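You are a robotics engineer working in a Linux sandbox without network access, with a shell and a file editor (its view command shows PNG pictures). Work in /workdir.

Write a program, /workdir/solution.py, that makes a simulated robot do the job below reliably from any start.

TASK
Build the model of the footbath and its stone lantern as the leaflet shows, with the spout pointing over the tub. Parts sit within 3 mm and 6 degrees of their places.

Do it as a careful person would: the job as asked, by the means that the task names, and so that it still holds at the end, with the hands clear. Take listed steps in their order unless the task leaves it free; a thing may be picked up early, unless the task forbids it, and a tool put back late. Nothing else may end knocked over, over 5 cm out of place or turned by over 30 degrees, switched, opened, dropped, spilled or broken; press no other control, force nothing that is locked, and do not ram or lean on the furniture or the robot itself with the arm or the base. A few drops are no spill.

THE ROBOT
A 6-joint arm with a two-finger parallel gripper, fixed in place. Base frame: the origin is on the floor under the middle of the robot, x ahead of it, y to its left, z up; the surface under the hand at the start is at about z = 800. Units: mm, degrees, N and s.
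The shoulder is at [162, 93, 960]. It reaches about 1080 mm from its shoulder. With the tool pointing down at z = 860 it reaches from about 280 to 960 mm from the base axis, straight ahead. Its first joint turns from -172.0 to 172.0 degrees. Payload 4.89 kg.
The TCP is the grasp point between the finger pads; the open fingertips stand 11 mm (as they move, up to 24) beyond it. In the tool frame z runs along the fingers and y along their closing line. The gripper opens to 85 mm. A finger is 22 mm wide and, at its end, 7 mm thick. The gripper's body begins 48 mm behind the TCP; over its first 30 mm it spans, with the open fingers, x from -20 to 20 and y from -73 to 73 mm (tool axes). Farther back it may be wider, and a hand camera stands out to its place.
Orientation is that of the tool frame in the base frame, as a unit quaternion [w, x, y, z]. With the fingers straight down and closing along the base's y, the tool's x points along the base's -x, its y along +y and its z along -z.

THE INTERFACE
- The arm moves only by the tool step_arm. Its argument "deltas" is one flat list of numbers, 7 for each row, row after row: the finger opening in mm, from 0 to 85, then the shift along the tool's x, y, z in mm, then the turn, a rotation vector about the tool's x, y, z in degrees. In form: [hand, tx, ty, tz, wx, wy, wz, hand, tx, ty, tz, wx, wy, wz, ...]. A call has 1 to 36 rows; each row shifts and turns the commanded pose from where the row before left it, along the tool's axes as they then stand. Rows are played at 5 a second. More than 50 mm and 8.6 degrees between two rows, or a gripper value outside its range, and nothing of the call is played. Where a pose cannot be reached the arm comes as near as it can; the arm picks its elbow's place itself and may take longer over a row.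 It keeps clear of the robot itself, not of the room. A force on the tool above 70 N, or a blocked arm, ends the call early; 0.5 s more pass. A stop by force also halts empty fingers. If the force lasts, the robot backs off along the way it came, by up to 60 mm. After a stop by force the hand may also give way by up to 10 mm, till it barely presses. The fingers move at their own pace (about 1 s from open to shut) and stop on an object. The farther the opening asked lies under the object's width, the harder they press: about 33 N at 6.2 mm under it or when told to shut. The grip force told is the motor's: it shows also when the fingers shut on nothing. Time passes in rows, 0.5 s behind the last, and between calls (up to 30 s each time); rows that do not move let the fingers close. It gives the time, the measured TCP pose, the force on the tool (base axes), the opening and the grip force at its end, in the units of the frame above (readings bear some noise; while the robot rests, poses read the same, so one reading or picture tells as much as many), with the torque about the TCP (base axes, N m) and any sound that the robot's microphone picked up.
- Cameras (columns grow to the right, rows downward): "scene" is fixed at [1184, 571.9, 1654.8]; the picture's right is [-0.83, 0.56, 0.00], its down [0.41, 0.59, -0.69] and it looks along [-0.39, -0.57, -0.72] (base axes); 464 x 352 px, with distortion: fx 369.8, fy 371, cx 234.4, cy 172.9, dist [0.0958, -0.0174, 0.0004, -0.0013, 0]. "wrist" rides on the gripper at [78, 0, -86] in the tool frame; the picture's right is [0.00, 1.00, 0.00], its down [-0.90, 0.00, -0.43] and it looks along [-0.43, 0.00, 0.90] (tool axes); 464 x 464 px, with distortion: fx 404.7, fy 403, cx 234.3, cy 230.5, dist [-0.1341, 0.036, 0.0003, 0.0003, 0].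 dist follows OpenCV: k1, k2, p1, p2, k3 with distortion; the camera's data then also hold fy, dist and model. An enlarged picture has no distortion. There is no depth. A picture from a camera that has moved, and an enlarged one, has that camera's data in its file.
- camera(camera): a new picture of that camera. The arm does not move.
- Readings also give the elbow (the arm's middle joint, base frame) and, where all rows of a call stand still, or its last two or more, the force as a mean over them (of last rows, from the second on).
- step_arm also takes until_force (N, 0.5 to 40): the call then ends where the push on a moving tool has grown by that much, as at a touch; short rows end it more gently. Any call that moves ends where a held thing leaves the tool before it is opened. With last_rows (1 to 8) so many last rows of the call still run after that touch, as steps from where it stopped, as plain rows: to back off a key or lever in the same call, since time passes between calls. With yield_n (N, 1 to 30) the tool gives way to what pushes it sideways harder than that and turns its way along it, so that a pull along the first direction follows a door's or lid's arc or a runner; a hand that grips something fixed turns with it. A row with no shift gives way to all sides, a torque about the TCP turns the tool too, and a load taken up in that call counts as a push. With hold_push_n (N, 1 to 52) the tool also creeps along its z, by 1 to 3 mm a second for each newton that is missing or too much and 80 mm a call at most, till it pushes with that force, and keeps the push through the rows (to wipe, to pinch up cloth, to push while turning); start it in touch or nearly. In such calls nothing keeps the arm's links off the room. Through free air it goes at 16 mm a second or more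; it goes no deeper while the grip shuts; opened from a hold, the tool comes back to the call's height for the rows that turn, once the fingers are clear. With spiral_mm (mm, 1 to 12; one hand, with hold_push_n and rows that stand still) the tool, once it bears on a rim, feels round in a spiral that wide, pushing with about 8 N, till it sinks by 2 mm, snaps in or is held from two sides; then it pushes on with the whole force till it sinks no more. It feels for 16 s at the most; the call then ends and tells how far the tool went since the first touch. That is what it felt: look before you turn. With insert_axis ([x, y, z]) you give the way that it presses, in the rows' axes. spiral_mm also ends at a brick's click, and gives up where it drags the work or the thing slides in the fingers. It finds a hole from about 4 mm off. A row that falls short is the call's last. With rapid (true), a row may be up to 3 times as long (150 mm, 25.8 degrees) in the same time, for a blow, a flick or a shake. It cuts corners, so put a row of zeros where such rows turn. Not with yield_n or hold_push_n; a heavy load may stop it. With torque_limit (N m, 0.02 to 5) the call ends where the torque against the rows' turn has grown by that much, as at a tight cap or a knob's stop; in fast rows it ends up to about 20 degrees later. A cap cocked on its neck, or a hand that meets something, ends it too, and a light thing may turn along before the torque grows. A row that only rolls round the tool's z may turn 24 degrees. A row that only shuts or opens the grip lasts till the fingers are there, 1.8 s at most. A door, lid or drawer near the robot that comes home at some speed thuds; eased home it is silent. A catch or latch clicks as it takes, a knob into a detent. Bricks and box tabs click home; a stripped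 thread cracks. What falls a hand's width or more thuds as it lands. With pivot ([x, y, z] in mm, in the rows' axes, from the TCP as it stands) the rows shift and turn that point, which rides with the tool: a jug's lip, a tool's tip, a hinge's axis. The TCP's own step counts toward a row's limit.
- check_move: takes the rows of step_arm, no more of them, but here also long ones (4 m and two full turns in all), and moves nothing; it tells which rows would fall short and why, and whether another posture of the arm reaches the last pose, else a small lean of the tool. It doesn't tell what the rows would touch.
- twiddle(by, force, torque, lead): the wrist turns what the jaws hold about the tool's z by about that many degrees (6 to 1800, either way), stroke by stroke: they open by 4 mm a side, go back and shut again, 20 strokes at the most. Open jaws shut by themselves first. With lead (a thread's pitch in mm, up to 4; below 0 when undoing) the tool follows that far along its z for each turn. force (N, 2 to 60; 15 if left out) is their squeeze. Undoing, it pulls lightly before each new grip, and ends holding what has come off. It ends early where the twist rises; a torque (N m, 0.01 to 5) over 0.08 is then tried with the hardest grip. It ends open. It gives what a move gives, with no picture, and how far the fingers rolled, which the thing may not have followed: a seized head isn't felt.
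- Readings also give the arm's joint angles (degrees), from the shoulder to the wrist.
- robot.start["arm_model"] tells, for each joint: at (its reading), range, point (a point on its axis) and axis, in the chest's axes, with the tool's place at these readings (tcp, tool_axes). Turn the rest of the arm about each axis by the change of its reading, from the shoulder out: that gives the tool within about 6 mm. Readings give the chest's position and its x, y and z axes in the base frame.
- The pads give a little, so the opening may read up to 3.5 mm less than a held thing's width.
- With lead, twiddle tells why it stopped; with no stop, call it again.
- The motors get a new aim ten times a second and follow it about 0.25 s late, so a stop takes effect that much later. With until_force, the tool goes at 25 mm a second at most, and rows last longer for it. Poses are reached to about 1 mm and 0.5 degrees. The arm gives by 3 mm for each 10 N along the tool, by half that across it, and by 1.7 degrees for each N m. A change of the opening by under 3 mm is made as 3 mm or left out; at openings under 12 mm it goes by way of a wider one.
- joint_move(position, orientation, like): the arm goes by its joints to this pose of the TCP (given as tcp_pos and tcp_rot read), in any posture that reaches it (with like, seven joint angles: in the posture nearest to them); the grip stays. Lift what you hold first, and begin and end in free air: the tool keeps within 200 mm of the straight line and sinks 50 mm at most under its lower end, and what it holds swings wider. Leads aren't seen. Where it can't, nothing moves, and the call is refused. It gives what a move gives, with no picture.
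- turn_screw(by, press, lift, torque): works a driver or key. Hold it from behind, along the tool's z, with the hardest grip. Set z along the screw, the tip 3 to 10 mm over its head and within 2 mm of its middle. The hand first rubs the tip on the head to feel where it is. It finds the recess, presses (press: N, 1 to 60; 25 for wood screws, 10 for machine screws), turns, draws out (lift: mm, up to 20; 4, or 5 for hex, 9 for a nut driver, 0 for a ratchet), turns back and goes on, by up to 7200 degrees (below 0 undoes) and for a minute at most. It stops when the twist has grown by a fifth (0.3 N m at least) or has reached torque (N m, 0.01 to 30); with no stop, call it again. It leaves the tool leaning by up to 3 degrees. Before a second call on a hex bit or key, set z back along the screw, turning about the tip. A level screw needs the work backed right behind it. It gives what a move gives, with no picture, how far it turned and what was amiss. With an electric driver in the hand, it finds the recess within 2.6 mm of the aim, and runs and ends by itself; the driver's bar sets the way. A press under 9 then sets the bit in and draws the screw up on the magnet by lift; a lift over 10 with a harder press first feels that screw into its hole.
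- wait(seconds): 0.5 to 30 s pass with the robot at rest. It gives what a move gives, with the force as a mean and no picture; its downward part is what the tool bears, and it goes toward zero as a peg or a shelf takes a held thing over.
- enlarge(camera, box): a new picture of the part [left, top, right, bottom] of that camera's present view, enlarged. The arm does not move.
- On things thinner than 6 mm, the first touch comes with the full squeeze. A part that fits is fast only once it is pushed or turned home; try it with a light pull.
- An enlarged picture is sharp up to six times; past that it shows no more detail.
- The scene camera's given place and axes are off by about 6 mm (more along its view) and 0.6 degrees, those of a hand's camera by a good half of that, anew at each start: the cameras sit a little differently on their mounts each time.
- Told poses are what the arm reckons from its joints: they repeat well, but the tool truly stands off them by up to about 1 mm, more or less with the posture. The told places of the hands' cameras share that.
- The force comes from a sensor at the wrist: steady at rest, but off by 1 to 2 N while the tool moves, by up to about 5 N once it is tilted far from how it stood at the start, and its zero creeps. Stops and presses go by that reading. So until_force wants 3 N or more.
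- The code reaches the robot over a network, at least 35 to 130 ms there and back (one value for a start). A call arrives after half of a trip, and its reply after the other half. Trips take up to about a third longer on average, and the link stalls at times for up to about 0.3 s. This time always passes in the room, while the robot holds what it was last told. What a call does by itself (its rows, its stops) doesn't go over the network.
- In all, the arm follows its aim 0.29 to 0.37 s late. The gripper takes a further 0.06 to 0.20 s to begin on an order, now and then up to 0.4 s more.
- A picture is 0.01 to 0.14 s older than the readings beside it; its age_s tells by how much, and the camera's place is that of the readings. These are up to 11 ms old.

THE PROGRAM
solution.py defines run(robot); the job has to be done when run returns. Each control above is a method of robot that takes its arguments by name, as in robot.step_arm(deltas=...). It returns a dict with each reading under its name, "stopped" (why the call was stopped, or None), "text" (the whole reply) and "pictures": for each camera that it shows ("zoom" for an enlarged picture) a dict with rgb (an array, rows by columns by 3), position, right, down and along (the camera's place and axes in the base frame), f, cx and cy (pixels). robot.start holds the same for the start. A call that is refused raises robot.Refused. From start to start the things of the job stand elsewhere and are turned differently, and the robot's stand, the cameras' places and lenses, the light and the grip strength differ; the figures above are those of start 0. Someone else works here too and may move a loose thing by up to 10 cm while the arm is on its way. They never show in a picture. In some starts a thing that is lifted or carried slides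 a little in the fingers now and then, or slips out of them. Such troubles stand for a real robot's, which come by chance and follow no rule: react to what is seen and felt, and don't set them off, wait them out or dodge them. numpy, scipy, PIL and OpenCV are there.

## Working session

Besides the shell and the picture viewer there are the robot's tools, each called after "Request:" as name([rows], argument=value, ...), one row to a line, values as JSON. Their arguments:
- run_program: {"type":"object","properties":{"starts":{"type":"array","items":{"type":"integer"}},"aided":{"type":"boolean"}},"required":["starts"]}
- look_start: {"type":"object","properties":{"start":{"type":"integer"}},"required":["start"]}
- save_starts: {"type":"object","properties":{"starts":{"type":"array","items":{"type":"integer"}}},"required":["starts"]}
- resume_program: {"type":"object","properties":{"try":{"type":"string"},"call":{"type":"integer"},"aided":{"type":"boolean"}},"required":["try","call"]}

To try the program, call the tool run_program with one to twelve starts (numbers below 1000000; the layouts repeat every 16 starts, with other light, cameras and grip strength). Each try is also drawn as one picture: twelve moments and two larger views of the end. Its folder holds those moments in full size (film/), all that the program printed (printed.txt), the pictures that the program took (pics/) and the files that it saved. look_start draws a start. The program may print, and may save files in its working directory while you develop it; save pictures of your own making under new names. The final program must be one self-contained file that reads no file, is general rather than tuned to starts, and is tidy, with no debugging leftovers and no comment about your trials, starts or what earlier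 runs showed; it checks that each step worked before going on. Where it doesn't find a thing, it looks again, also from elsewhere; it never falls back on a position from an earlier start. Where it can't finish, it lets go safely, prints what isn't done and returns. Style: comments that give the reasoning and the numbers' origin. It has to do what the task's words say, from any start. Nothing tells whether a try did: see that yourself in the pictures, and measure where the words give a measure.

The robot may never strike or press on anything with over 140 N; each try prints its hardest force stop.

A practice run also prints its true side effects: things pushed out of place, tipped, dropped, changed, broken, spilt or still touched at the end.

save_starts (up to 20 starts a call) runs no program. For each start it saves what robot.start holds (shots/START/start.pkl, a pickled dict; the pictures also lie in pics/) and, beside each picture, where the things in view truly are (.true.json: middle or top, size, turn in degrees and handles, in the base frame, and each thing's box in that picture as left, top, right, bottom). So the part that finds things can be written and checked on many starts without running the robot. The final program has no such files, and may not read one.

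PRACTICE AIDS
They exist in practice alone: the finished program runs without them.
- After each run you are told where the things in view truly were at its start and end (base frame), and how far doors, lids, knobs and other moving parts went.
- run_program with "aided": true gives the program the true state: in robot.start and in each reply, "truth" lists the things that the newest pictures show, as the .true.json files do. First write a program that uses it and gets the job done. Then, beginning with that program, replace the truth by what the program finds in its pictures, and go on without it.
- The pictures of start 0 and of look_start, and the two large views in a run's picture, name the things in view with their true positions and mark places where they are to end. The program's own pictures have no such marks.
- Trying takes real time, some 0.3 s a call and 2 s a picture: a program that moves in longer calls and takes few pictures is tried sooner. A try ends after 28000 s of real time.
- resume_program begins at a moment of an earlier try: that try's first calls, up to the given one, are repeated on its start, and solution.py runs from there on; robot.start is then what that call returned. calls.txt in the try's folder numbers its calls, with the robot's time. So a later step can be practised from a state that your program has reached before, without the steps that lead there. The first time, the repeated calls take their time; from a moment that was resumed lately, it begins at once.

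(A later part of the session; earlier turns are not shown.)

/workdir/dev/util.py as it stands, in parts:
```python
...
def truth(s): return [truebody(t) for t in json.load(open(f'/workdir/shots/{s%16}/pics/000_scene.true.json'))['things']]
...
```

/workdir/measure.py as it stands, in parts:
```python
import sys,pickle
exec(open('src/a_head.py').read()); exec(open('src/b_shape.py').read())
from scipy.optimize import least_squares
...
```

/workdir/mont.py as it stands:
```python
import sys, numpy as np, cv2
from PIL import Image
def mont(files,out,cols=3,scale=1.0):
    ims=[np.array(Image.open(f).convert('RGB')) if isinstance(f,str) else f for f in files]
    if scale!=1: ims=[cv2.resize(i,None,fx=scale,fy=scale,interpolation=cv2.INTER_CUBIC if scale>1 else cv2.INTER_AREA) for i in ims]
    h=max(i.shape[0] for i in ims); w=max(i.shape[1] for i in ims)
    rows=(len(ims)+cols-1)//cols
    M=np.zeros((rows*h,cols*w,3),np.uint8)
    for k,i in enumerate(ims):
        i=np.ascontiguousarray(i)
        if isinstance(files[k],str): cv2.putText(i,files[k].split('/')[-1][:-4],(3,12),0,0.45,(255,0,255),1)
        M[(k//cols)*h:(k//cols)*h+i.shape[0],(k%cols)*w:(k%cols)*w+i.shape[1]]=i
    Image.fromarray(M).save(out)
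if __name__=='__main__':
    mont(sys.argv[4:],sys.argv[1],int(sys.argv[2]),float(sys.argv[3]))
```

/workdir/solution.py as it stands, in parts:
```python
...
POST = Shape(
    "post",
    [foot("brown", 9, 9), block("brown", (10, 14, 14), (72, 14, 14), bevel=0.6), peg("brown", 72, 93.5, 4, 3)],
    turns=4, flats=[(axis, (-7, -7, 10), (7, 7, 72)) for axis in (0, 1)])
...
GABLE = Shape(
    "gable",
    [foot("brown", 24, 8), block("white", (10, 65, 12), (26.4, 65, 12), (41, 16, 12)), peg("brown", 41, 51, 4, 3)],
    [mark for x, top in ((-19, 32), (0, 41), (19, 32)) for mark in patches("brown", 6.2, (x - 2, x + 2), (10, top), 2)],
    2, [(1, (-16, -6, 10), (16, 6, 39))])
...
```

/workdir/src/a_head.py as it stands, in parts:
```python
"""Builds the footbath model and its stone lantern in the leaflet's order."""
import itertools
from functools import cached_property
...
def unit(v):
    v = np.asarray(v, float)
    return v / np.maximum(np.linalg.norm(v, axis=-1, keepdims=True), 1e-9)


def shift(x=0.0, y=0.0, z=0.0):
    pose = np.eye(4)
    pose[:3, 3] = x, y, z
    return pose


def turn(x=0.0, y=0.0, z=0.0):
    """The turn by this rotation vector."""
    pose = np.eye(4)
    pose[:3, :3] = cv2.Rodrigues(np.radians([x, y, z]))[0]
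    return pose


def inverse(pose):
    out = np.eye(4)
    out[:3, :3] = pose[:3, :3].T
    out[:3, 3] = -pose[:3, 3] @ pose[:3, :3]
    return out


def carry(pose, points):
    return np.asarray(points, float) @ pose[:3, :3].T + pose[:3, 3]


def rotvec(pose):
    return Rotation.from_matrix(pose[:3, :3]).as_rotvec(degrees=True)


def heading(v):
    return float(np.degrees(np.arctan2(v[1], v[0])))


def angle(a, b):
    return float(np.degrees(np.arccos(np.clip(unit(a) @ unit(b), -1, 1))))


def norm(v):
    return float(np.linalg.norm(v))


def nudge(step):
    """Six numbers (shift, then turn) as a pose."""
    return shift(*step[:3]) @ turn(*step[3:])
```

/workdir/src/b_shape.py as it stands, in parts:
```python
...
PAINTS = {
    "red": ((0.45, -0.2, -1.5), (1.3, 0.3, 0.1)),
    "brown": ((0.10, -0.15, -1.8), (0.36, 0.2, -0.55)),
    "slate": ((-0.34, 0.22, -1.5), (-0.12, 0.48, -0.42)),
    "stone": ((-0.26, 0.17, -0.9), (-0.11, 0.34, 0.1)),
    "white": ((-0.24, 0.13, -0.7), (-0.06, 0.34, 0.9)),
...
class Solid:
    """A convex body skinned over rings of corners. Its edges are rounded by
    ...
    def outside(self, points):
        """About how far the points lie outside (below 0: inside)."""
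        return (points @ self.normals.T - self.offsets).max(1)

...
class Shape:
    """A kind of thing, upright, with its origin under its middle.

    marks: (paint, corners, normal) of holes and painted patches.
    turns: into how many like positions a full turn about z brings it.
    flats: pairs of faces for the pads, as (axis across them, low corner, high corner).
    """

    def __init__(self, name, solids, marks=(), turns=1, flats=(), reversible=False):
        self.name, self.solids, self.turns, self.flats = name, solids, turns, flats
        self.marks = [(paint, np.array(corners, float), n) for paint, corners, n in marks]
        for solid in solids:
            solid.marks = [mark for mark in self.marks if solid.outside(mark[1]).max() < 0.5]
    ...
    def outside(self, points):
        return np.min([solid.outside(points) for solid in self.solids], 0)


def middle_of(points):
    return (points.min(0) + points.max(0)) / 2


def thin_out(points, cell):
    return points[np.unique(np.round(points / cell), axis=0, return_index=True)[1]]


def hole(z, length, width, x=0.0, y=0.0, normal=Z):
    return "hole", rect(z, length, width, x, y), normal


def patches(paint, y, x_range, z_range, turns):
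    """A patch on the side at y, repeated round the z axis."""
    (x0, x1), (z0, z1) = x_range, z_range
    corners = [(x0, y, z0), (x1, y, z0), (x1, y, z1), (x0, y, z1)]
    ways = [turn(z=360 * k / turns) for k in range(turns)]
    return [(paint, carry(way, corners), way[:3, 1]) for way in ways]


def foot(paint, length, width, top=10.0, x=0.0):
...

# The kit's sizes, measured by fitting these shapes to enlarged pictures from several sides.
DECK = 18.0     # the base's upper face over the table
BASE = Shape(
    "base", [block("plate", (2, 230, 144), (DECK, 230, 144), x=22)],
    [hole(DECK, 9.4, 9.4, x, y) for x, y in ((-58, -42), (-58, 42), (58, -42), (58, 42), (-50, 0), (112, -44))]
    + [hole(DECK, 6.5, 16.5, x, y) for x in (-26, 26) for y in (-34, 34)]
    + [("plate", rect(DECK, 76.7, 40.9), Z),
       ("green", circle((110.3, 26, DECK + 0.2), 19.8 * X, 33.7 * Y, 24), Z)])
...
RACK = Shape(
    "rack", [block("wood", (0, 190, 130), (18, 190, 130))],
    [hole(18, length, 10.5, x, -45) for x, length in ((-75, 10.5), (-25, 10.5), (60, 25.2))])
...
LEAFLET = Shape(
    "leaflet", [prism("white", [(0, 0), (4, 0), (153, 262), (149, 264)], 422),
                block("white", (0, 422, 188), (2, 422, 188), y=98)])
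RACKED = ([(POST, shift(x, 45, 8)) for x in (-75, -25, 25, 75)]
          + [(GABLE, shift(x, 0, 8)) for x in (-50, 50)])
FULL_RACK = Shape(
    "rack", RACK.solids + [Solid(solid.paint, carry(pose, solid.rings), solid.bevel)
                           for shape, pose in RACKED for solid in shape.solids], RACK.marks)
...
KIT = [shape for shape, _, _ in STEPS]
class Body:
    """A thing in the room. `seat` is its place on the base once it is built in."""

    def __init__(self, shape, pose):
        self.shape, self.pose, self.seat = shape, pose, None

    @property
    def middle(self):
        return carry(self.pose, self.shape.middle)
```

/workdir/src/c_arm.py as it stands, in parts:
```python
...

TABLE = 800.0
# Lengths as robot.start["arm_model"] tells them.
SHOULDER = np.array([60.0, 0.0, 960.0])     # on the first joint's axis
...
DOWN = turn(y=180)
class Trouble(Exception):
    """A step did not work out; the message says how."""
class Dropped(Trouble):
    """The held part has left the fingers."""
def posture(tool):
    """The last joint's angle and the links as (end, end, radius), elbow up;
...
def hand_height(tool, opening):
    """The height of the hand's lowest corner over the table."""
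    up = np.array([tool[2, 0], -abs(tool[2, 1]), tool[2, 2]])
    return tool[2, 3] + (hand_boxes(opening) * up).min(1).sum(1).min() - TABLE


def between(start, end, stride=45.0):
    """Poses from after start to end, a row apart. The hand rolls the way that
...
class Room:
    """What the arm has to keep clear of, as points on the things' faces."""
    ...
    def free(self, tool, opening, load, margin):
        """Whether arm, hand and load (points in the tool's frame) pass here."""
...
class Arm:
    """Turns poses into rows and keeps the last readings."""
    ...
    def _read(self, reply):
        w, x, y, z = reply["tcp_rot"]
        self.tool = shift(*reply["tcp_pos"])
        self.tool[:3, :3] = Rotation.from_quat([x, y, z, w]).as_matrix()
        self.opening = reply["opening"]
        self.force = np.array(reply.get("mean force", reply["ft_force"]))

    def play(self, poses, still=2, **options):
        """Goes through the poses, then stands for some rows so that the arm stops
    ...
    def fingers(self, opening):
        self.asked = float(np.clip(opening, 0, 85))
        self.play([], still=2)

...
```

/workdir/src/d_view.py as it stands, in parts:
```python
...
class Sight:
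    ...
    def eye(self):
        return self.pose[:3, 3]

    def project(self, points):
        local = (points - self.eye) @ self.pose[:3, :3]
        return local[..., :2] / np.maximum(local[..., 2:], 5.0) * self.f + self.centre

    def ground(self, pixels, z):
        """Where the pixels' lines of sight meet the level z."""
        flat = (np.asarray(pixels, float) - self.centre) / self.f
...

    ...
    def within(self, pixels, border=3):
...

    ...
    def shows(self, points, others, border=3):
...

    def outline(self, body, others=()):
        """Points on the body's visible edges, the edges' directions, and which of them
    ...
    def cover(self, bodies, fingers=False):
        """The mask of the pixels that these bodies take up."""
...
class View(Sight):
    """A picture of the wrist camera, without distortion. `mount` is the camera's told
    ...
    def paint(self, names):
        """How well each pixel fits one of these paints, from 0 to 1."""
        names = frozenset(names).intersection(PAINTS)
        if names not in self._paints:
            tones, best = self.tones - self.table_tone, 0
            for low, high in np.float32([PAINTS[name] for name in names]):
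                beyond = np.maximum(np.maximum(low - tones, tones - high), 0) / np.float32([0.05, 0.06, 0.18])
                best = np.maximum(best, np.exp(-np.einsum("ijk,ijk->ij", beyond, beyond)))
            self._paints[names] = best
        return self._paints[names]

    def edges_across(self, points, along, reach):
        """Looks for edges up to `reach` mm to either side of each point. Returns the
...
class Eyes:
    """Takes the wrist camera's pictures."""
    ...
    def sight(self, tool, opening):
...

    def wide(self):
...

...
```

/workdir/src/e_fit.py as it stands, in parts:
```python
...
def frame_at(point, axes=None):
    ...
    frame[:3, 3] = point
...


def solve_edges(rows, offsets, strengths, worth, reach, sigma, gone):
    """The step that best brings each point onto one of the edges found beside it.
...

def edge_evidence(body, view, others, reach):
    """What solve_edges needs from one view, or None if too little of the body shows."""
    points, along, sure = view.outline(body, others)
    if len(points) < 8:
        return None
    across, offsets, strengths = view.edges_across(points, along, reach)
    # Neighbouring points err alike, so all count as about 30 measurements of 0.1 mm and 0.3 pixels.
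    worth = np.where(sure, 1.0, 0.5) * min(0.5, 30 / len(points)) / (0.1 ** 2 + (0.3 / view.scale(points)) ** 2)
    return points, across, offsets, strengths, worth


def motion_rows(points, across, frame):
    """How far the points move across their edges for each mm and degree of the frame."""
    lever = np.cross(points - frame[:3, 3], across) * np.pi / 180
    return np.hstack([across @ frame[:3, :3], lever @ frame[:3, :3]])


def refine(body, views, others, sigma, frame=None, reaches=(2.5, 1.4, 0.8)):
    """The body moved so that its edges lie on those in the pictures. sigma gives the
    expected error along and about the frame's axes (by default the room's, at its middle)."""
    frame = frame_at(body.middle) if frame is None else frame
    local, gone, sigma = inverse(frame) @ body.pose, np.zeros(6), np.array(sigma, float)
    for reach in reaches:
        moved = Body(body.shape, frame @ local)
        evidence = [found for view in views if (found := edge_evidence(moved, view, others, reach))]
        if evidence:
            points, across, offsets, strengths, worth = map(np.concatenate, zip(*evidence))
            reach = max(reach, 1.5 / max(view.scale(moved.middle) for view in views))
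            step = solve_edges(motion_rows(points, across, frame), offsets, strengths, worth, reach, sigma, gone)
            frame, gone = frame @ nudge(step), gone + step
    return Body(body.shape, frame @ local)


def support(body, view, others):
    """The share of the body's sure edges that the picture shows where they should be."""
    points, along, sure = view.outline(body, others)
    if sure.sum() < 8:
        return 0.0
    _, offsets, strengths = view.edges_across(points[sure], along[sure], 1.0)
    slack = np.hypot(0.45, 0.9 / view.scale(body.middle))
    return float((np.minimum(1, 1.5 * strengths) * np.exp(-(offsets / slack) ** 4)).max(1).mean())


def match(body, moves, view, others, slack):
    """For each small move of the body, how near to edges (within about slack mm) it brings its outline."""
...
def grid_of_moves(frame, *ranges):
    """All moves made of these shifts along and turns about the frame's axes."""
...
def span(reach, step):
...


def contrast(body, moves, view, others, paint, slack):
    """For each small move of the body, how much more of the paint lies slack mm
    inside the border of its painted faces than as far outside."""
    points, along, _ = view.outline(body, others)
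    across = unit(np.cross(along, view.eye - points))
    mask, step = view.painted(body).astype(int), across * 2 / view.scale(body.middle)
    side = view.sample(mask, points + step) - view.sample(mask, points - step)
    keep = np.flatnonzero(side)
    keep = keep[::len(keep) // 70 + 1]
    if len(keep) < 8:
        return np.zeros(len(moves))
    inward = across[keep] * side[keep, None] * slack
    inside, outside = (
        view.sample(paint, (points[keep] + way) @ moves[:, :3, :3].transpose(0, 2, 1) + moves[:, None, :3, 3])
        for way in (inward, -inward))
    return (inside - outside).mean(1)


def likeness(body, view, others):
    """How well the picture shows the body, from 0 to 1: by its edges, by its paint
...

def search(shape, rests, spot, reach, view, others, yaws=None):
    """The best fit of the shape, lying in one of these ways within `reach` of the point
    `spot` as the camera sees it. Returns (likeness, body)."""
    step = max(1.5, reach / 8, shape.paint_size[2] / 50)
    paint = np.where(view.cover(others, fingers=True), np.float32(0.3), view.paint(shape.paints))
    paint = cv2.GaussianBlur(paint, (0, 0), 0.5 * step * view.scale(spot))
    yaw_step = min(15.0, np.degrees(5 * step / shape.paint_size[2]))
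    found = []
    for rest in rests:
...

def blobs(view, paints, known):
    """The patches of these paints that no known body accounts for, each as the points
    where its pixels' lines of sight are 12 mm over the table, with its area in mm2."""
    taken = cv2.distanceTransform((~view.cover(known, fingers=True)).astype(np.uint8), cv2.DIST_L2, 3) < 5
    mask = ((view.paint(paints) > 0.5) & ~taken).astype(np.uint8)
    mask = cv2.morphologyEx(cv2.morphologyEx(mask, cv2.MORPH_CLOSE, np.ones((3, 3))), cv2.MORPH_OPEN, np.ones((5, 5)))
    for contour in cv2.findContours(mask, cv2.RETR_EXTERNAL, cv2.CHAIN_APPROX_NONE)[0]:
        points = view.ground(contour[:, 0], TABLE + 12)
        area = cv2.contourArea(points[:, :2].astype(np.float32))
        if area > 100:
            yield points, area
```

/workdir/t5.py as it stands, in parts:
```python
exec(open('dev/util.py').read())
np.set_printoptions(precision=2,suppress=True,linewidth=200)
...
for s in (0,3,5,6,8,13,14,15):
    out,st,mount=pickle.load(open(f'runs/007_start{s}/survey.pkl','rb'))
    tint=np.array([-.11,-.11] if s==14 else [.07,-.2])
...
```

View /workdir/view/a.png

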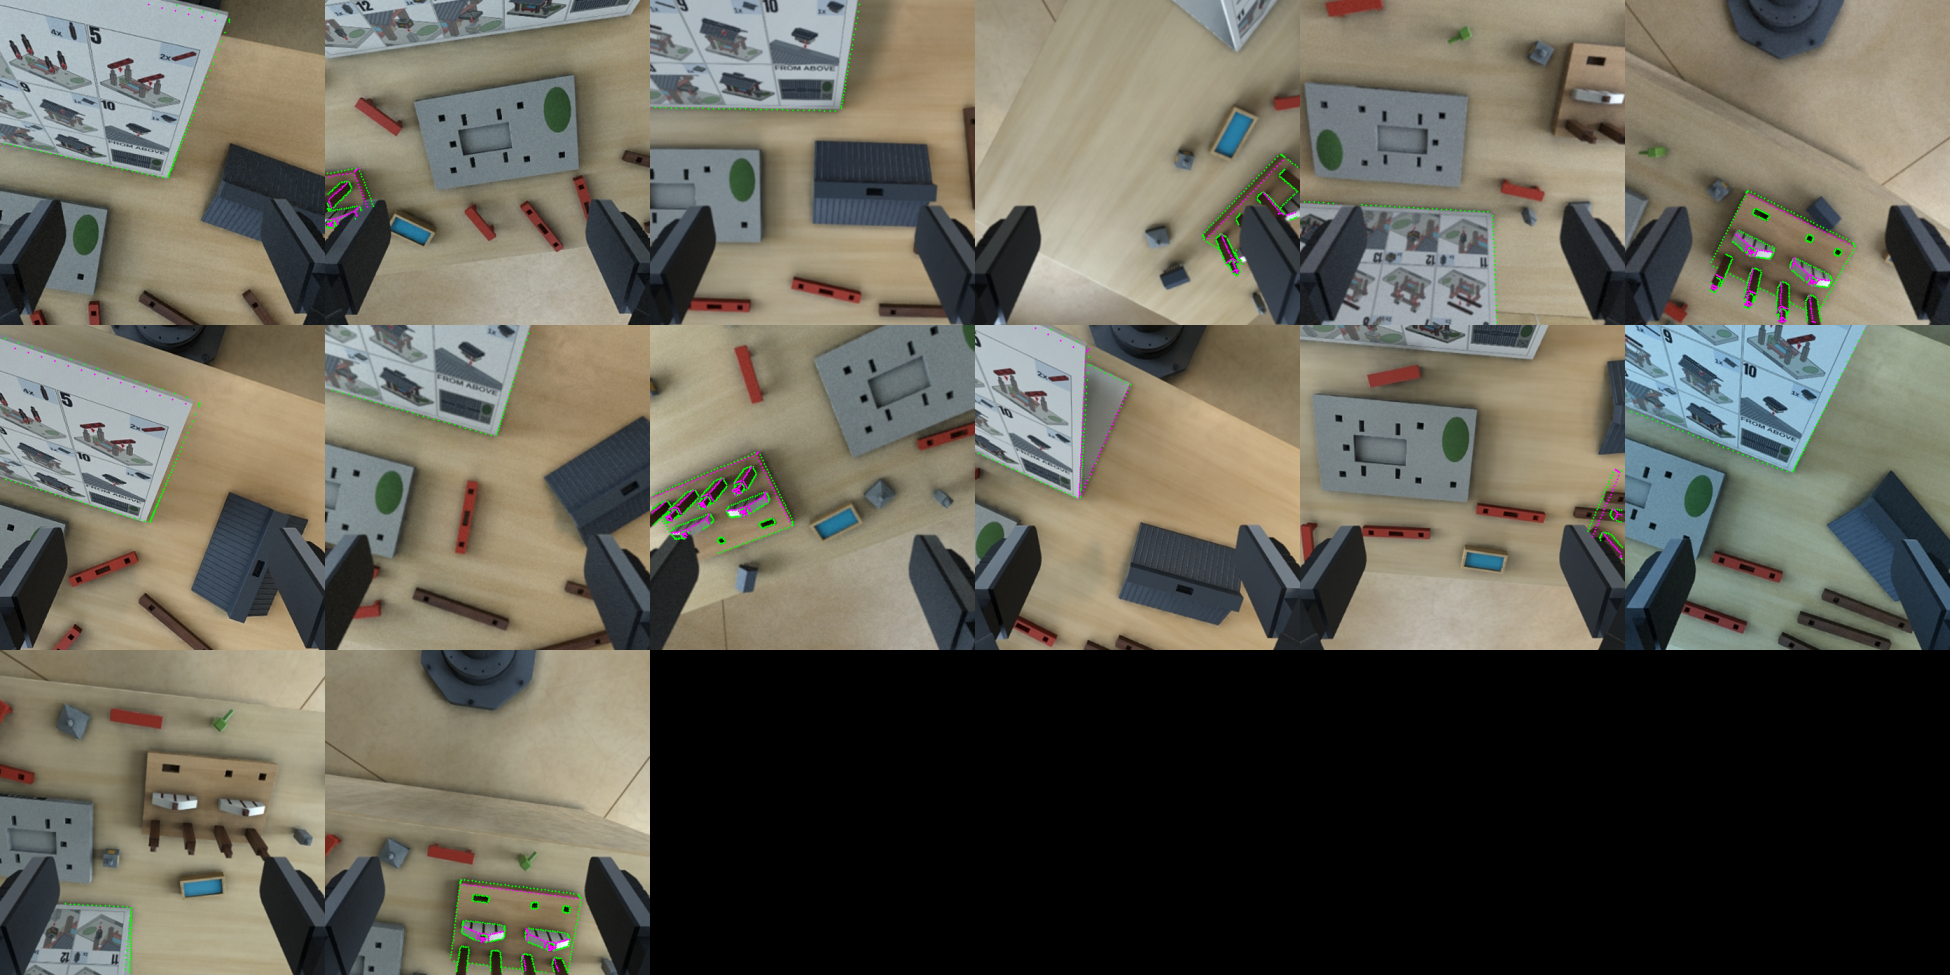

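```bash
cd /workdir && export OMP_NUM_THREADS=1 OPENBLAS_NUM_THREADS=1 && cat > t6.py <<'E'
exec(open('dev/util.py').read())
np.set_printoptions(precision=2,suppress=True,linewidth=200)
ims=[]; fix=pickle.load(open('fix.pkl','rb'))
for s in (0,3,5,6,8,13,14,15):
    out,st,mount=pickle.load(open(f'runs/007_start{s}/survey.pkl','rb'))
    tint=np.array([-.11,-.11] if s==14 else [.07,-.2])
    V=[View(p,mount,np.eye(4),op,tint) for p,t,op in out if 'dist' in p]
    P=np.array([b.middle for b in truth(s) if b.shape in (POST,GABLE)])
    v=max(V,key=lambda v:v.shows(P,[],40).sum()-.001*norm(v.project(P.mean(0))-200))
    ims+=[v.rgb,(np.dstack([v.paint(['brown','red']),v.paint(['white','green']),v.paint(['slate','stone','water'])])*255).astype(np.uint8)]
    # edge-only search
    t0=time.time(); c=P.mean(0)+[20,-15,0]; c[2]=800; res=[]
    mv=grid_of_moves(frame_at(c),span(80,4),span(80,4),0,0,0,0)
    for yaw in range(0,360,4):
        b=Body(FULL_RACK,frame_at(c)@turn(z=yaw)); sc=match(b,mv,v,[],3); res.append((sc.max(),yaw))
    print(s,np.array(sorted(res)[::-1][:5]).T,time.time()-t0)
mont(ims,'view/a.png',6,.7)
E
python3 t6.py
```

```text
0 [[ 0.79  0.62  0.62  0.53  0.53]
 [88.   92.   84.   80.   96.  ]] 2.7228972911834717
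3 [[ 0.79  0.61  0.57  0.51  0.49]
 [88.   92.   84.   96.   80.  ]] 2.53206467628479
5 [[  0.72   0.69   0.61   0.53   0.5 ]
 [224.   228.   220.   232.   216.  ]] 2.5410280227661133
6 [[ 0.82  0.65  0.64  0.56  0.54]
 [84.   88.   80.   92.   76.  ]] 2.5243000984191895
8 [[ 0.8   0.65  0.62  0.57  0.54]
 [88.   92.   84.   96.   80.  ]] 2.4633872509002686
13 [[  0.82   0.68   0.65   0.55   0.55]
 [ 92.    96.    88.    84.   100.  ]] 2.533177375793457
14 [[  0.77   0.75   0.64   0.6    0.54]
 [ 96.    92.   100.    88.   104.  ]] 2.4505574703216553
15 [[  0.75   0.74   0.58   0.54   0.48]
 [228.   224.   220.   232.    48.  ]] 2.4076361656188965
```

View /workdir/view/a.png

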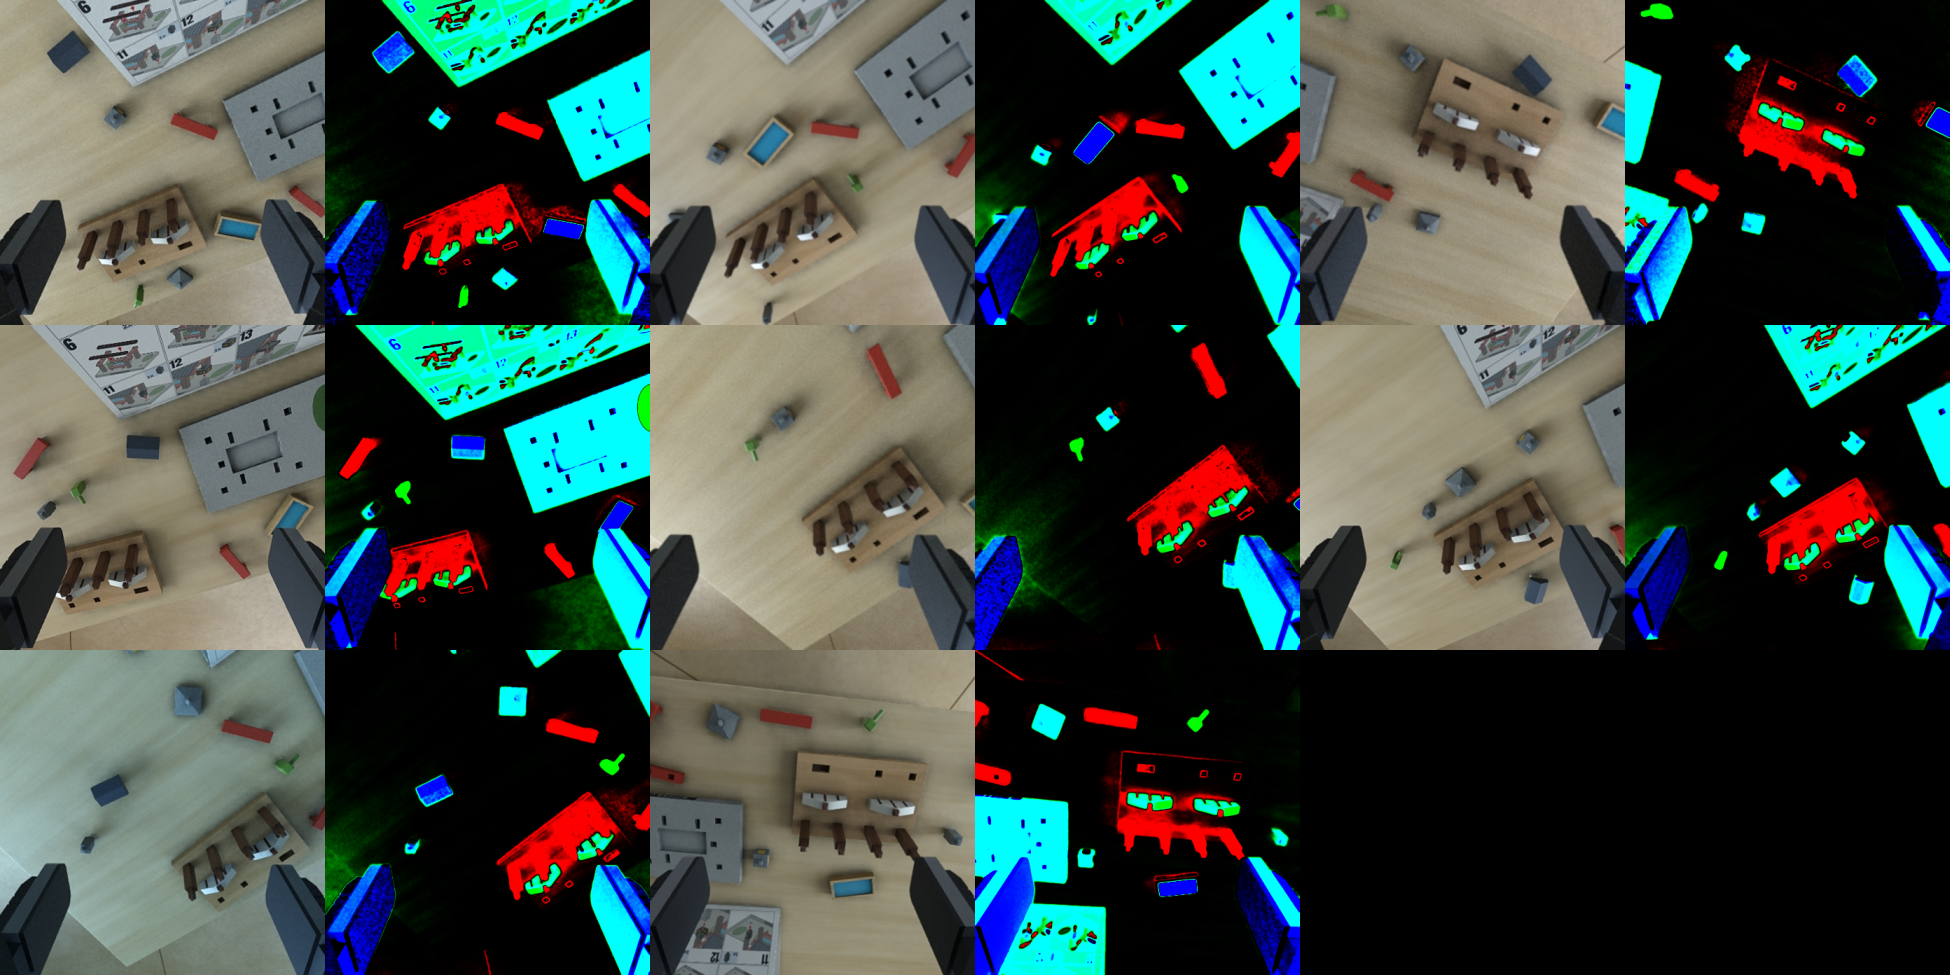

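```bash
cd /workdir && export OMP_NUM_THREADS=1 OPENBLAS_NUM_THREADS=1 && python3 - <<'E'
s=open('src/b_shape.py').read()
s=s.replace('[Solid(solid.paint, carry(pose, solid.rings), solid.bevel)','[Solid("wood", carry(pose, solid.rings), solid.bevel)')
s=s.replace('FULL_RACK = Shape(','# The posts shade the rack to their own colour, so the full rack is found by its edges alone.\nFULL_RACK = Shape(')
s=s.replace('"stone": ((-0.26, 0.17, -0.9), (-0.11, 0.34, 0.1))','"stone": ((-0.26, 0.12, -1.3), (-0.06, 0.34, 0.0))')
s=s.replace('''        return np.min([solid.outside(points) for solid in self.solids], 0)
''','''        return np.min([solid.outside(points) for solid in self.solids], 0)

    @cached_property
    def balance(self):
        """About where the centre of mass is."""
        return np.average([solid.corners.mean(0) for solid in self.solids], 0,
                          [ConvexHull(solid.corners).volume for solid in self.solids])

    @cached_property
    def rests(self):
        """The ways in which it can lie on the table, upright first: on each face
        of its hull that has the centre of mass above it."""
        hull = ConvexHull(self.corners).equations
        rests = [shift(z=TABLE)]
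        for plane in hull:
            up = -plane[:3]
            under = self.balance + up * (plane[:3] @ self.balance + plane[3])
            known = any(angle(up, like[:3, :3] @ rest[2, :3]) < 2 for rest in rests for like in self.likes)
            if not known and (hull[:, :3] @ under + hull[:, 3]).max() < 0.01:
                axis = unit(np.cross(up, Z)) if up[2] > -0.999 else X
                rests.append(shift(z=TABLE - plane[3]) @ turn(*axis * angle(up, Z)))
        return rests
''')
s=s.replace('DECK = 18.0 ','TABLE = 800.0\nDECK = 18.0 ')
open('src/b_shape.py','w').write(s)
s=open('src/c_arm.py').read()
s=s.replace('TABLE = 800.0\n','')
open('src/c_arm.py','w').write(s)

f=open('src/e_fit.py').read()
i=f.index('def edge_evidence'); j=f.index('def support')
f=f[:i]+'''def motion_rows(points, across, frame):
    """How far the points move across their edges for each mm and degree of the frame."""
    lever = np.cross(points - frame[:3, 3], across) * np.pi / 180
    return np.hstack([across @ frame[:3, :3], lever @ frame[:3, :3]])


def refine(bodies, view, others, frame, sigma, reaches=(2.0, 1.2, 0.7)):
    """The common move that lays the bodies' edges on those in the picture.
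    sigma gives the expected error along and about the frame's axes."""
    move, gone, sigma = np.eye(4), np.zeros(6), np.array(sigma, float)
    for reach in reaches:
        moved = [Body(body.shape, move @ body.pose) for body in bodies]
        outlines = [view.outline(body, without(moved, body) + others) for body in moved]
        points, along, sure = map(np.concatenate, zip(*outlines))
        if len(points) < 8:
            break
        across, offsets, strengths = view.edges_across(points, along, reach)
        # Neighbouring points err alike, so all count as about 30 measurements of 0.1 mm and 0.3 pixels.
        scale = view.scale(points)
        worth = np.where(sure, 1.0, 0.5) * min(0.5, 30 / len(points)) / (0.1 ** 2 + (0.3 / scale) ** 2)
        rows = motion_rows(points, across, move @ frame)
        step = solve_edges(rows, offsets, strengths, worth, max(reach, 1.5 / scale.mean()), sigma, gone)
        move, gone = move @ frame @ nudge(step) @ inverse(frame), gone + step
    return move


'''+f[j:]
f=f.replace('''    if len(keep) < 8:
        return np.zeros(len(moves))
    inward''','''    if len(keep) < 8:
        return match(body, moves, view, others, 0.75 * slack)
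    inward''')
f=f.replace('''inside the border of its painted faces than as far outside."""''','''inside the border of its painted faces than as far outside. Bare wood goes by its edges."""''')
i=f.index('def search'); j=f.index('def blobs')
f=f[:i]+'''def track(body, view, others, reach, yaw):
    """Looks for a resting body within so many mm and degrees. Returns (likeness, body)."""
    shape, step = body.shape, max(0.5, reach / 6)
    moves = grid_of_moves(frame_at(carry(body.pose, shape.paint_middle)), span(reach, step), span(reach, step),
                          0, 0, 0, span(yaw, min(3, 80 / shape.radius)))
    body = Body(shape, moves[match(body, moves, view, others, step).argmax()] @ body.pose)
    body.pose = refine([body], view, others, frame_at(body.middle), (3, 3, 0.7, 0.1, 0.1, 4)) @ body.pose
    return likeness(body, view, others), body


def likeliest(fits):
    return max(fits, key=lambda fit: fit[0], default=(0.0, None))


def search(shape, rest, spot, reach, view, others):
    """Looks for the shape, resting so but turned any way, with its paint within
    `reach` of the line of sight to the spot. Returns (likeness, body)."""
    step = max(1.5, reach / (8 if shape.paints & PAINTS.keys() else 20), shape.paint_size[2] / 50)
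    yaw = min(15.0, np.degrees(3.5 * step / shape.paint_size[2]))
    paint = np.where(view.cover(others, fingers=True), np.float32(0.3), view.paint(shape.paints))
    paint = cv2.GaussianBlur(paint, (0, 0), 0.5 * step * view.scale(spot))
    middle = carry(rest, shape.paint_middle)
    centre = view.ground(view.project(spot), middle[2])
    moves = grid_of_moves(frame_at(centre), span(reach, step), span(reach, step), 0, 0, 0, 0)
    found = []
    for way in np.arange(0, 360 / shape.turns if abs(rest[2, 2]) > 0.99 else 360, yaw):
        body = Body(shape, shift(*centre) @ turn(z=way) @ shift(*-middle) @ rest)
        scores = contrast(body, moves, view, [], paint, step)
        found.append((scores.max(), Body(shape, moves[scores.argmax()] @ body.pose)))
    found.sort(key=lambda fit: -fit[0])
    return likeliest(track(body, view, others, 1.5 * step, yaw) for score, body in found[:4]
                     if score > max(0.2, 0.8 * found[0][0]))


'''+f[j:]
open('src/e_fit.py','w').write(f)
v=open('src/d_view.py').read()
v=v.replace("tones, best = self.tones - self.table_tone, 0\n","tones, best = self.tones - self.table_tone, np.zeros(self.size[::-1], np.float32)\n")
open('src/d_view.py','w').write(v)
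s=open('src/b_shape.py').read()
s+='''
    @property
    def corners(self):
        return carry(self.pose, self.shape.corners)


def without(bodies, *left_out):
    return [body for body in bodies if body not in left_out]
'''
open('src/b_shape.py','w').write(s)
E
cat > src/g_shop.py <<'E'


# ------------------------------------------------------ finding the things

SURE = 0.5      # right fits have a likeness of 0.6 to 1, wrong ones under 0.4


class Shop:
    """What is known of the room, and the looking that keeps it true."""

    def __init__(self, robot):
        self.arm = Arm(robot)
        self.eyes = Eyes(robot, self.arm)
        scene = robot.start["pictures"]["scene"]
        position, along = np.array(scene["position"]), np.array(scene["along"])
        self.centre = position + along * (TABLE - position[2]) / along[2]       # where to look first
        self.bodies = []        # all that stands in the room
        self.held = None        # the part in the hand, with its pose in the tool's frame
        self.base = self.leaflet = self.rack = None
        self.wide_views = []

    def missing(self):
        """The kinds of the parts whose places are not known."""
        known = Counter(body.shape for body in self.bodies + [self.held] if body)
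        return list((Counter(KIT) - known).elements())

    def route(self, tool):
        load = carry(self.held.pose, self.held.shape.rough) if self.held else None
        return Room(self.bodies).route(self.arm.tool, tool, max(self.arm.opening, self.arm.asked), load)

    def follow(self, route):
        if route is None:
            raise Trouble("there is no clear way")
        stopped = self.arm.play(route, still=3)
        self.check_hold()
        if stopped:
            raise Trouble(f"the arm was stopped on its way ({stopped})")

    def check_hold(self):
        # With nothing between them the fingers get to the opening asked, 8 mm under the part's width.
        if self.held and self.arm.opening < self.arm.asked + 2:
            raise Dropped("it left the fingers")

    def face(self, point, distance, cost=None):
        """Brings the camera to look at the point from that far; by default from as high
        above and with as little turning as it can. Returns whether it found a way."""
        arm, room = self.arm, Room(self.bodies)
        # Till they are found, the hand stays above the leaflet (264 mm high) and the racked posts (102).
        lowest = 290 if not self.leaflet else 130 if not self.rack else 30
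        # Pitched by 8 degrees, the camera has the point midway between the fingers and the picture's top.
        behind = DOWN @ shift(z=-distance) @ turn(x=-8) @ inverse(self.eyes.mount)
        options = []
        for lean, bearing, roll in itertools.product((6, 18, 30, 42), range(0, 360, 45), range(0, 360, 20)):
            tool = shift(*point) @ turn(z=bearing) @ turn(y=lean) @ turn(z=roll - bearing) @ behind
            found = posture(tool)
            if found and hand_height(tool, 85) > lowest:
                effort = 0.12 * abs(found[0] - arm.roll) + 0.3 * angle(tool[:3, 2], -Z)
                options.append((cost(lean, found[0]) if cost else lean + effort, tool))
        tools = (tool for _, tool in sorted(options, key=lambda option: option[0])
                 if room.free(tool, 85, None, 22) and self.eyes.sight(tool, 85).shows(point[None], self.bodies)[0])
        for tool in itertools.islice(tools, 8):
            route = self.route(tool)
            if route:
                self.follow(route)
                if arm.asked < 85:
                    arm.fingers(85)
                return True
        return False

    def sweep(self, centre, done, fallen=False):
        """Looks over the table, from the centre outward, till `done`. If that was not
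        enough it looks once more, from nearer and from other places."""
        for distance, border in ((430, 70), (320, 100)):
            cells = np.stack(np.meshgrid(span(660, 30), span(660, 30), 0), -1).reshape(-1, 3) + self.centre + 20 * Z
            radius = np.linalg.norm((cells - SHOULDER)[:, :2], axis=1)
            cells = cells[(radius > 300) & (radius < 1080) & (np.linalg.norm(cells - self.centre, axis=1) < 660)]
            cells = cells[[all(body.shape.outside(carry(inverse(body.pose), cell[None]))[0] > 0
                               for body in self.bodies if norm(body.middle - cell) < body.shape.radius)
                           for cell in cells]]
            last = centre
            while len(cells) and not done():
                cell = cells[(np.linalg.norm(cells - centre, axis=1) + 0.3 * np.linalg.norm(cells - last, axis=1)).argmin()]
                # Aiming at the middle of what is unseen round that cell wastes less of the picture.
                last = cells[np.linalg.norm(cells - cell, axis=1) < distance / 2.5].mean(0)
                for aim in (last, cell):
                    if not done() and self.face(aim, distance):
                        view = self.eyes.wide()
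                        self.notice(view, fallen)
                        cells = cells[~view.shows(cells, self.bodies, border)]
                        if view.shows(cell[None], self.bodies, border)[0]:
                            break
                cells = cells[np.linalg.norm(cells - cell, axis=1) > 45]
        return done()

    def notice(self, view, fallen=False):
        """Adds what the picture shows of the things not found yet."""
        if not self.base:
            return self._notice_base(view)
        if not self.rack:
            self._notice_rack(view)
        for paints in ({"red"}, {"brown"}, {"water"}, {"green"}, {"slate", "stone", "yellow", "white"}):
            for points, area in blobs(view, paints, self.bodies):
                spot, length = extent(points)
                shapes = [shape for shape in dict.fromkeys(self.missing()) if shape.paints & paints
                          and (fallen or shape not in (POST, GABLE))
                          and 0.55 < length / shape.paint_size[2] < 3.5 and area < 4 * shape.paint_size[1:].prod()]
                if not shapes or not view.within(view.project(points)).all() or norm((spot - SHOULDER)[:2]) < 280:
                    continue
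                close = self.eyes.close(points, 22)
                score, body = likeliest(
                    search(shape, rest, spot, 6 + abs(length - shape.paint_size[2]) / 2, close, self.bodies)
                    for shape in shapes for rest in shape.rests[:None if fallen else 1])
                if score > SURE and not self._overlaps(body):
                    self.bodies.append(body)

    def _overlaps(self, body):
        points = carry(body.pose, body.shape.rough)
        return any((other.shape.outside(carry(inverse(other.pose), points)) < 1).mean() > 0.3 for other in self.bodies)

    def _notice_base(self, view):
        # Till the base shows where the table is, the warmer part of the picture stands in for it.
        tones = view.tones[view.tones[..., 2] > np.percentile(view.tones[..., 2], 30)]
        order = np.argsort(tones[:, 0] - tones[:, 1])
        view.tint = np.median(tones[order[len(order) * 7 // 10:len(order) * 9 // 10], :2], 0)
        score, base = likeliest(search(BASE, BASE.rests[0], points.mean(0), 8, view, [])
                                for points, area in blobs(view, {"green"}, []) if 1200 < area < 3000)   # the moss
        if score > SURE:
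            plate = view.cover([base])
            around = ndimage.binary_dilation(plate, iterations=40) & ~view.cover([base], fingers=True)
            self.eyes.tint = np.median(view.tones[around][:, :2], 0)
            self.base, self.centre = base, base.middle * (1, 1, 0) + TABLE * Z
            self.bodies.append(base)

    def _notice_rack(self, view):
        score, rack = likeliest(search(FULL_RACK, shift(z=TABLE), extent(points)[0], 70, view, self.bodies)
                                for points, area in blobs(view, {"brown", "white"}, self.bodies)
                                if area > 1500 and view.within(view.project(points)).all())
        if score > SURE:
            self.rack = Body(RACK, rack.pose)
            self.bodies += [self.rack] + [Body(shape, rack.pose @ pose) for shape, pose in RACKED]

    def find_leaflet(self):
        """The leaflet stands along the base's long side: finds its white board from over both ends."""
        views = [self.eyes.wide() for x in (-150, 190) if self.face(carry(self.base.pose, (x, 60, 0)), 470)]
        leaflet, score = Body(LEAFLET, self.base.pose @ shift(22, 160)), 0
        for reach, step, yaws in ((120, 8, span(15, 3)), (10, 2, span(3, 0.5))):
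            moves = grid_of_moves(leaflet.pose, span(reach, step), span(reach, step), 0, 0, 0, yaws)
            scores = np.zeros(len(moves))
            for view in views:
                white = view.paint({"white"}) * ~view.cover([self.base], fingers=True)
                scores += contrast(leaflet, moves, view, [], cv2.GaussianBlur(white, (0, 0), step / 2), step)
            leaflet.pose, score = moves[scores.argmax()] @ leaflet.pose, scores.max()
        if score < 0.6:
            raise Trouble("the leaflet's stand was not found, so the arm could not keep clear of it")
        self.leaflet = leaflet
        self.bodies.append(leaflet)

    def calibrate(self):
        """Finds how the camera truly sits on the hand: only then is the base
        in the same place from far and near and with the hand rolled any way."""
        base, others, fits = self.base, without(self.bodies, self.base), []
        side = -1 if self.arm.roll > 0 else 1
        for roll, distance in ((-135, 330), (-135, 170), (-45, 170), (45, 330), (45, 170), (135, 170)):
            if self.face(base.middle + 10 * Z, distance, lambda lean, at: abs(lean - 25) + abs(at - side * roll)):
                view = self.eyes.wide()
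                seen = track(base, view, others, 10, 2)[1]
                seen.pose = refine([seen], view, others, frame_at(seen.middle), (3, 3, 4, 1, 1, 1)) @ seen.pose
                if support(seen, view, others) > 0.7:
                    fits.append((view, seen))
        if len(fits) < 3:
            raise Trouble("too few clear pictures of the base to set the camera right")
        rows, offsets = [np.diag(1 / np.array([8, 8, 0.5, 0.03, 0.03, 2, 3, 3, 3, 0.5, 0.5, 0.5]))], [np.zeros(12)]
        for view, seen in fits:
            points, along, _ = view.outline(seen, others)
            across = unit(np.cross(along, view.eye - points)) * np.sqrt(12 / len(points)) / 0.4     # as 12 readings of 0.4 mm
            rows.append(np.hstack([motion_rows(points, across, base.pose), -motion_rows(points, across, view.pose)]))
            offsets.append(((points - carry(base.pose @ inverse(seen.pose), points)) * across).sum(1))
        offsets[0][2] = (TABLE - base.pose[2, 3]) / 0.5
        step = np.linalg.lstsq(np.vstack(rows), np.concatenate(offsets), rcond=None)[0]
        base.pose, self.eyes.correction = base.pose @ nudge(step[:6]), self.eyes.correction @ nudge(step[6:])

    def survey(self):
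        self.follow(between(self.arm.tool, shift(z=max(0, TABLE + 330 - self.arm.tool[2, 3])) @ self.arm.tool))
        if not self.sweep(self.centre, lambda: self.base):
            raise Trouble("the base was not found")
        self.find_leaflet()
        self.sweep(self.centre, lambda: not self.missing())
        self.calibrate()
E
cat >> src/e_fit.py <<'E'


def extent(points):
    """The middle and the length of the smallest rectangle round these level points."""
    middle, sides, _ = cv2.minAreaRect(points[:, :2].astype(np.float32))
    return np.array([*middle, points[0, 2]]), max(sides)
E
sed -i 's/^import itertools$/import itertools\nfrom collections import Counter/' src/a_head.py
python3 - <<'E'
s=open('/workdir/src/c_arm.py').read()
s=s.replace('''        self.opening = reply["opening"]
''','''        self.opening, self.roll = reply["opening"], reply["joint angles"][-1]
''')
open('/workdir/src/c_arm.py','w').write(s)
E
cat > dev/log.py <<'E'
import pickle,time,traceback,json,os
np.set_printoptions(precision=2,suppress=True,linewidth=200)
_LOG=open('log.txt','w'); _T0=time.time(); _S={'n':0,'calls':0,'t':0,'shop':None}
os.makedirs('v',exist_ok=True)
def log(*a):
    print(f"[{time.time()-_T0:4.0f} c{_S['calls']} t{_S['t']:.0f}]",*a,file=_LOG,flush=True)
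def p6(p): return np.r_[p[:3,3],rotvec(p)]
def pb(b): return f"{b.shape.name} {b.pose[:3,3]} yaw {heading(b.pose[:3,0]):.1f} up {b.pose[2,:3]}" if b else None
class Rec:
    def __init__(s,r): s.r=r; s.start=r.start; s.Refused=r.Refused; s.last=r.start
    def __getattr__(s,n):
        f=getattr(s.r,n)
        def g(**k):
            out=f(**k); _S['calls']+=1; _S['t']=out.get('time_s',_S['t']); s.last=out
            if out.get('truth'): _S['truth']=out['truth']
            if n not in('camera','enlarge'):
                opt={a:b for a,b in k.items() if a!='deltas'}
                if opt or out['stopped']: log('   ',n,len(k.get('deltas',[]))//7,opt,'->',out['stopped'],'tcp',np.array(out['tcp_pos']),'F',np.array(out.get('mean force',out['ft_force'])),'op',out['opening'],[l for l in out['text'].split('\n') if l.split(':')[0] not in out and l.strip()])
            return out
        return g
def wrap(owner,name,after):
    f=getattr(owner,name) if owner else globals()[name]
    def g(*a,**k):
        t=time.time(); r=f(*a,**k); after(r,time.time()-t,*a,**k); return r
    setattr(owner,name,g) if owner else globals().__setitem__(name,g)
def _v(r,dt,eyes,picture):
    _S['n']+=1; r.n=_S['n']; sh=_S['shop']
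    p=dict(picture); p['rgb']=cv2.imencode('.png',picture['rgb'])[1]
    pickle.dump((p,eyes.mount,eyes.correction,eyes.arm.opening,eyes.tint,[(b.shape.name,b.pose,b.seat) for b in sh.bodies],sh.held and (sh.held.shape.name,sh.held.pose),_S.pop('truth',None)),open(f'v/{r.n}.pkl','wb'))
wrap(Eyes,'_view',_v)
wrap(Shop,'__init__',lambda r,dt,s,robot:_S.__setitem__('shop',s))
wrap(None,'search',lambda r,dt,shape,rest,spot,reach,view,others:log(f'  search v{view.n}',shape.name,spot[:2].round(),round(reach),f'-> {r[0]:.2f}',pb(r[1]) if r[0]>.3 else '',f'{dt:.1f}s'))
wrap(Shop,'face',lambda r,dt,s,point,distance,cost=None:log('face',point.round(),distance,r,f'roll {s.arm.roll} {dt:.1f}s missing {len(s.missing())}'))
wrap(Shop,'calibrate',lambda r,dt,s:log('calib',p6(s.eyes.correction),pb(s.base)))
wrap(Shop,'find_leaflet',lambda r,dt,s:log('leaflet',p6(inverse(s.base.pose)@s.leaflet.pose)))
def dump(shop,name):
    pickle.dump((shop.eyes.lens,shop.eyes.mount,shop.eyes.correction,shop.eyes.tint,[(b.shape.name,b.pose,b.seat) for b in shop.bodies],shop.arm.tool,_S['calls']),open(name,'wb'))
E
cat > dev/survey1.py <<'E'
def run(robot):
    robot=Rec(robot); shop=Shop(robot)
    try:
        shop.survey(); dump(shop,'state0.pkl')
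        print('missing',[s.name for s in shop.missing()],'pics',_S['n'],'wall',round(time.time()-_T0))
    except Exception: log(traceback.format_exc()); print('failed')
E
python3 build.py log survey1 && python3 -c "exec(open('dev/util.py').read());[print(s.name,[tuple(r[2].round(2)) for r in s.rests]) for s in dict.fromkeys(KIT)]" | sed 's/np.float64//g'
```

```text
tub [((0.0), (0.0), (1.0), (800.0)), ((0.0), (1.0), (0.0), (820.0)), ((1.0), (0.0), (0.0), (838.0)), ((0.0), (0.0), (-1.0), (817.0))]
spout [((0.0), (0.0), (1.0), (800.0)), ((-0.4), (0.0), (-0.92), (839.44)), ((-0.74), (-0.18), (0.64), (802.53)), ((-0.74), (0.18), (0.64), (802.53)), ((-0.75), (-0.12), (0.65), (802.39)), ((-0.75), (0.0), (0.66), (802.06)), ((-0.75), (0.12), (0.65), (802.39)), ((0.0), (1.0), (0.0), (807.0)), ((0.0), (0.0), (-1.0), (840.0)), ((1.0), (0.0), (0.0), (807.0)), ((0.0), (-1.0), (0.0), (807.0))]
bench [((0.0), (0.0), (1.0), (800.0)), ((0.0), (1.0), (0.0), (807.9)), ((0.92), (0.0), (0.38), (825.84)), ((-1.0), (0.0), (0.0), (835.0)), ((0.0), (0.0), (-1.0), (825.0))]
post [((0.0), (0.0), (1.0), (800.0)), ((0.0), (1.0), (0.0), (807.0)), ((0.0), (0.0), (-1.0), (893.5))]
short beam [((0.0), (0.0), (1.0), (800.0)), ((0.0), (1.0), (0.0), (808.0)), ((1.0), (0.0), (0.0), (857.0))]
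long beam [((0.0), (0.0), (1.0), (800.0)), ((0.0), (1.0), (0.0), (808.0)), ((1.0), (0.0), (0.0), (880.0))]
gable [((0.0), (0.0), (1.0), (800.0)), ((1.0), (0.0), (0.0), (832.5)), ((-0.41), (0.0), (0.91), (804.2)), ((0.0), (1.0), (0.0), (806.0)), ((-0.63), (0.0), (-0.78), (840.95)), ((0.0), (0.0), (-1.0), (851.0))]
roof [((0.0), (0.0), (1.0), (800.0)), ((-1.0), (0.0), (0.06), (883.85)), ((0.0), (0.0), (-1.0), (852.5)), ((0.0), (-0.66), (-0.75), (847.35))]
steam vent [((0.0), (0.0), (1.0), (800.0)), ((0.93), (0.0), (0.36), (813.21)), ((0.0), (0.93), (0.36), (806.68)), ((0.0), (0.4), (-0.92), (834.81)), ((-0.79), (0.0), (0.61), (808.1))]
stone pillar [((0.0), (0.0), (1.0), (800.0)), ((0.0), (1.0), (0.0), (808.0)), ((0.0), (0.0), (-1.0), (845.5))]
light box [((0.0), (0.0), (1.0), (800.0)), ((0.0), (1.0), (0.0), (812.0)), ((0.0), (0.59), (-0.81), (823.24)), ((0.0), (0.0), (-1.0), (827.0))]
stone hat [((0.0), (0.0), (1.0), (800.0)), ((-0.72), (0.0), (-0.7), (819.18)), ((-0.41), (-0.41), (-0.81), (822.19)), ((0.0), (0.0), (-1.0), (827.0))]
```

Request:
run_program(starts=[3])

```text
start 3: the program ran to its end; ended at 253 s after 148 calls; force stops 0; side effects: none; picture: runs/008_start3/film.png
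truly, at the start (base frame, mm): model tub middle [561.0, -469.0, 808.0], turned -78.0 degrees; model bench middle [756.0, -244.0, 813.0], turned -61.0 degrees; model bench middle [603.0, -376.0, 813.0], turned 45.0 degrees; model post middle [665.0, -621.0, 855.0], turned 89.0 degrees; model post middle [666.0, -571.0, 855.0], turned 89.0 degrees; model post middle [668.0, -521.0, 855.0], turned 89.0 degrees; model post middle [669.0, -471.0, 855.0], turned 89.0 degrees; bamboo spout middle [684.0, -399.0, 820.0], turned -179.0 degrees; short beam middle [783.0, 28.0, 805.0], turned 77.0 degrees; white gable middle [711.0, -597.0, 833.0], turned 89.0 degrees; short beam middle [811.0, -154.0, 805.0], turned -92.0 degrees; white gable middle [713.0, -497.0, 833.0], turned 89.0 degrees; long beam middle [713.0, 249.0, 805.0], turned 88.0 degrees; long beam middle [819.0, 196.0, 805.0], turned 89.0 degrees; long beam middle [566.0, 254.0, 805.0], turned -170.0 degrees; model roof middle [607.0, 92.0, 827.0], turned 89.0 degrees
truly, at the end (base frame, mm): model tub middle [561.0, -469.0, 808.0], turned -78.0 degrees; model bench middle [756.0, -244.0, 813.0], turned -61.0 degrees; model bench middle [603.0, -376.0, 813.0], turned 45.0 degrees; model post middle [665.0, -621.0, 855.0], turned 89.0 degrees; model post middle [666.0, -571.0, 855.0], turned 89.0 degrees; model post middle [668.0, -521.0, 855.0], turned 89.0 degrees; model post middle [669.0, -471.0, 855.0], turned 89.0 degrees; bamboo spout middle [684.0, -399.0, 820.0], turned -179.0 degrees; short beam middle [783.0, 28.0, 805.0], turned 77.0 degrees; white gable middle [711.0, -597.0, 833.0], turned 89.0 degrees; short beam middle [811.0, -154.0, 805.0], turned -92.0 degrees; white gable middle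 [713.0, -497.0, 833.0], turned 89.0 degrees; long beam middle [713.0, 249.0, 805.0], turned 88.0 degrees; long beam middle [819.0, 196.0, 805.0], turned 89.0 degrees; long beam middle [566.0, 254.0, 805.0], turned -170.0 degrees; model roof middle [607.0, 92.0, 827.0], turned 89.0 degrees
missing [] pics 92 wall 567
```

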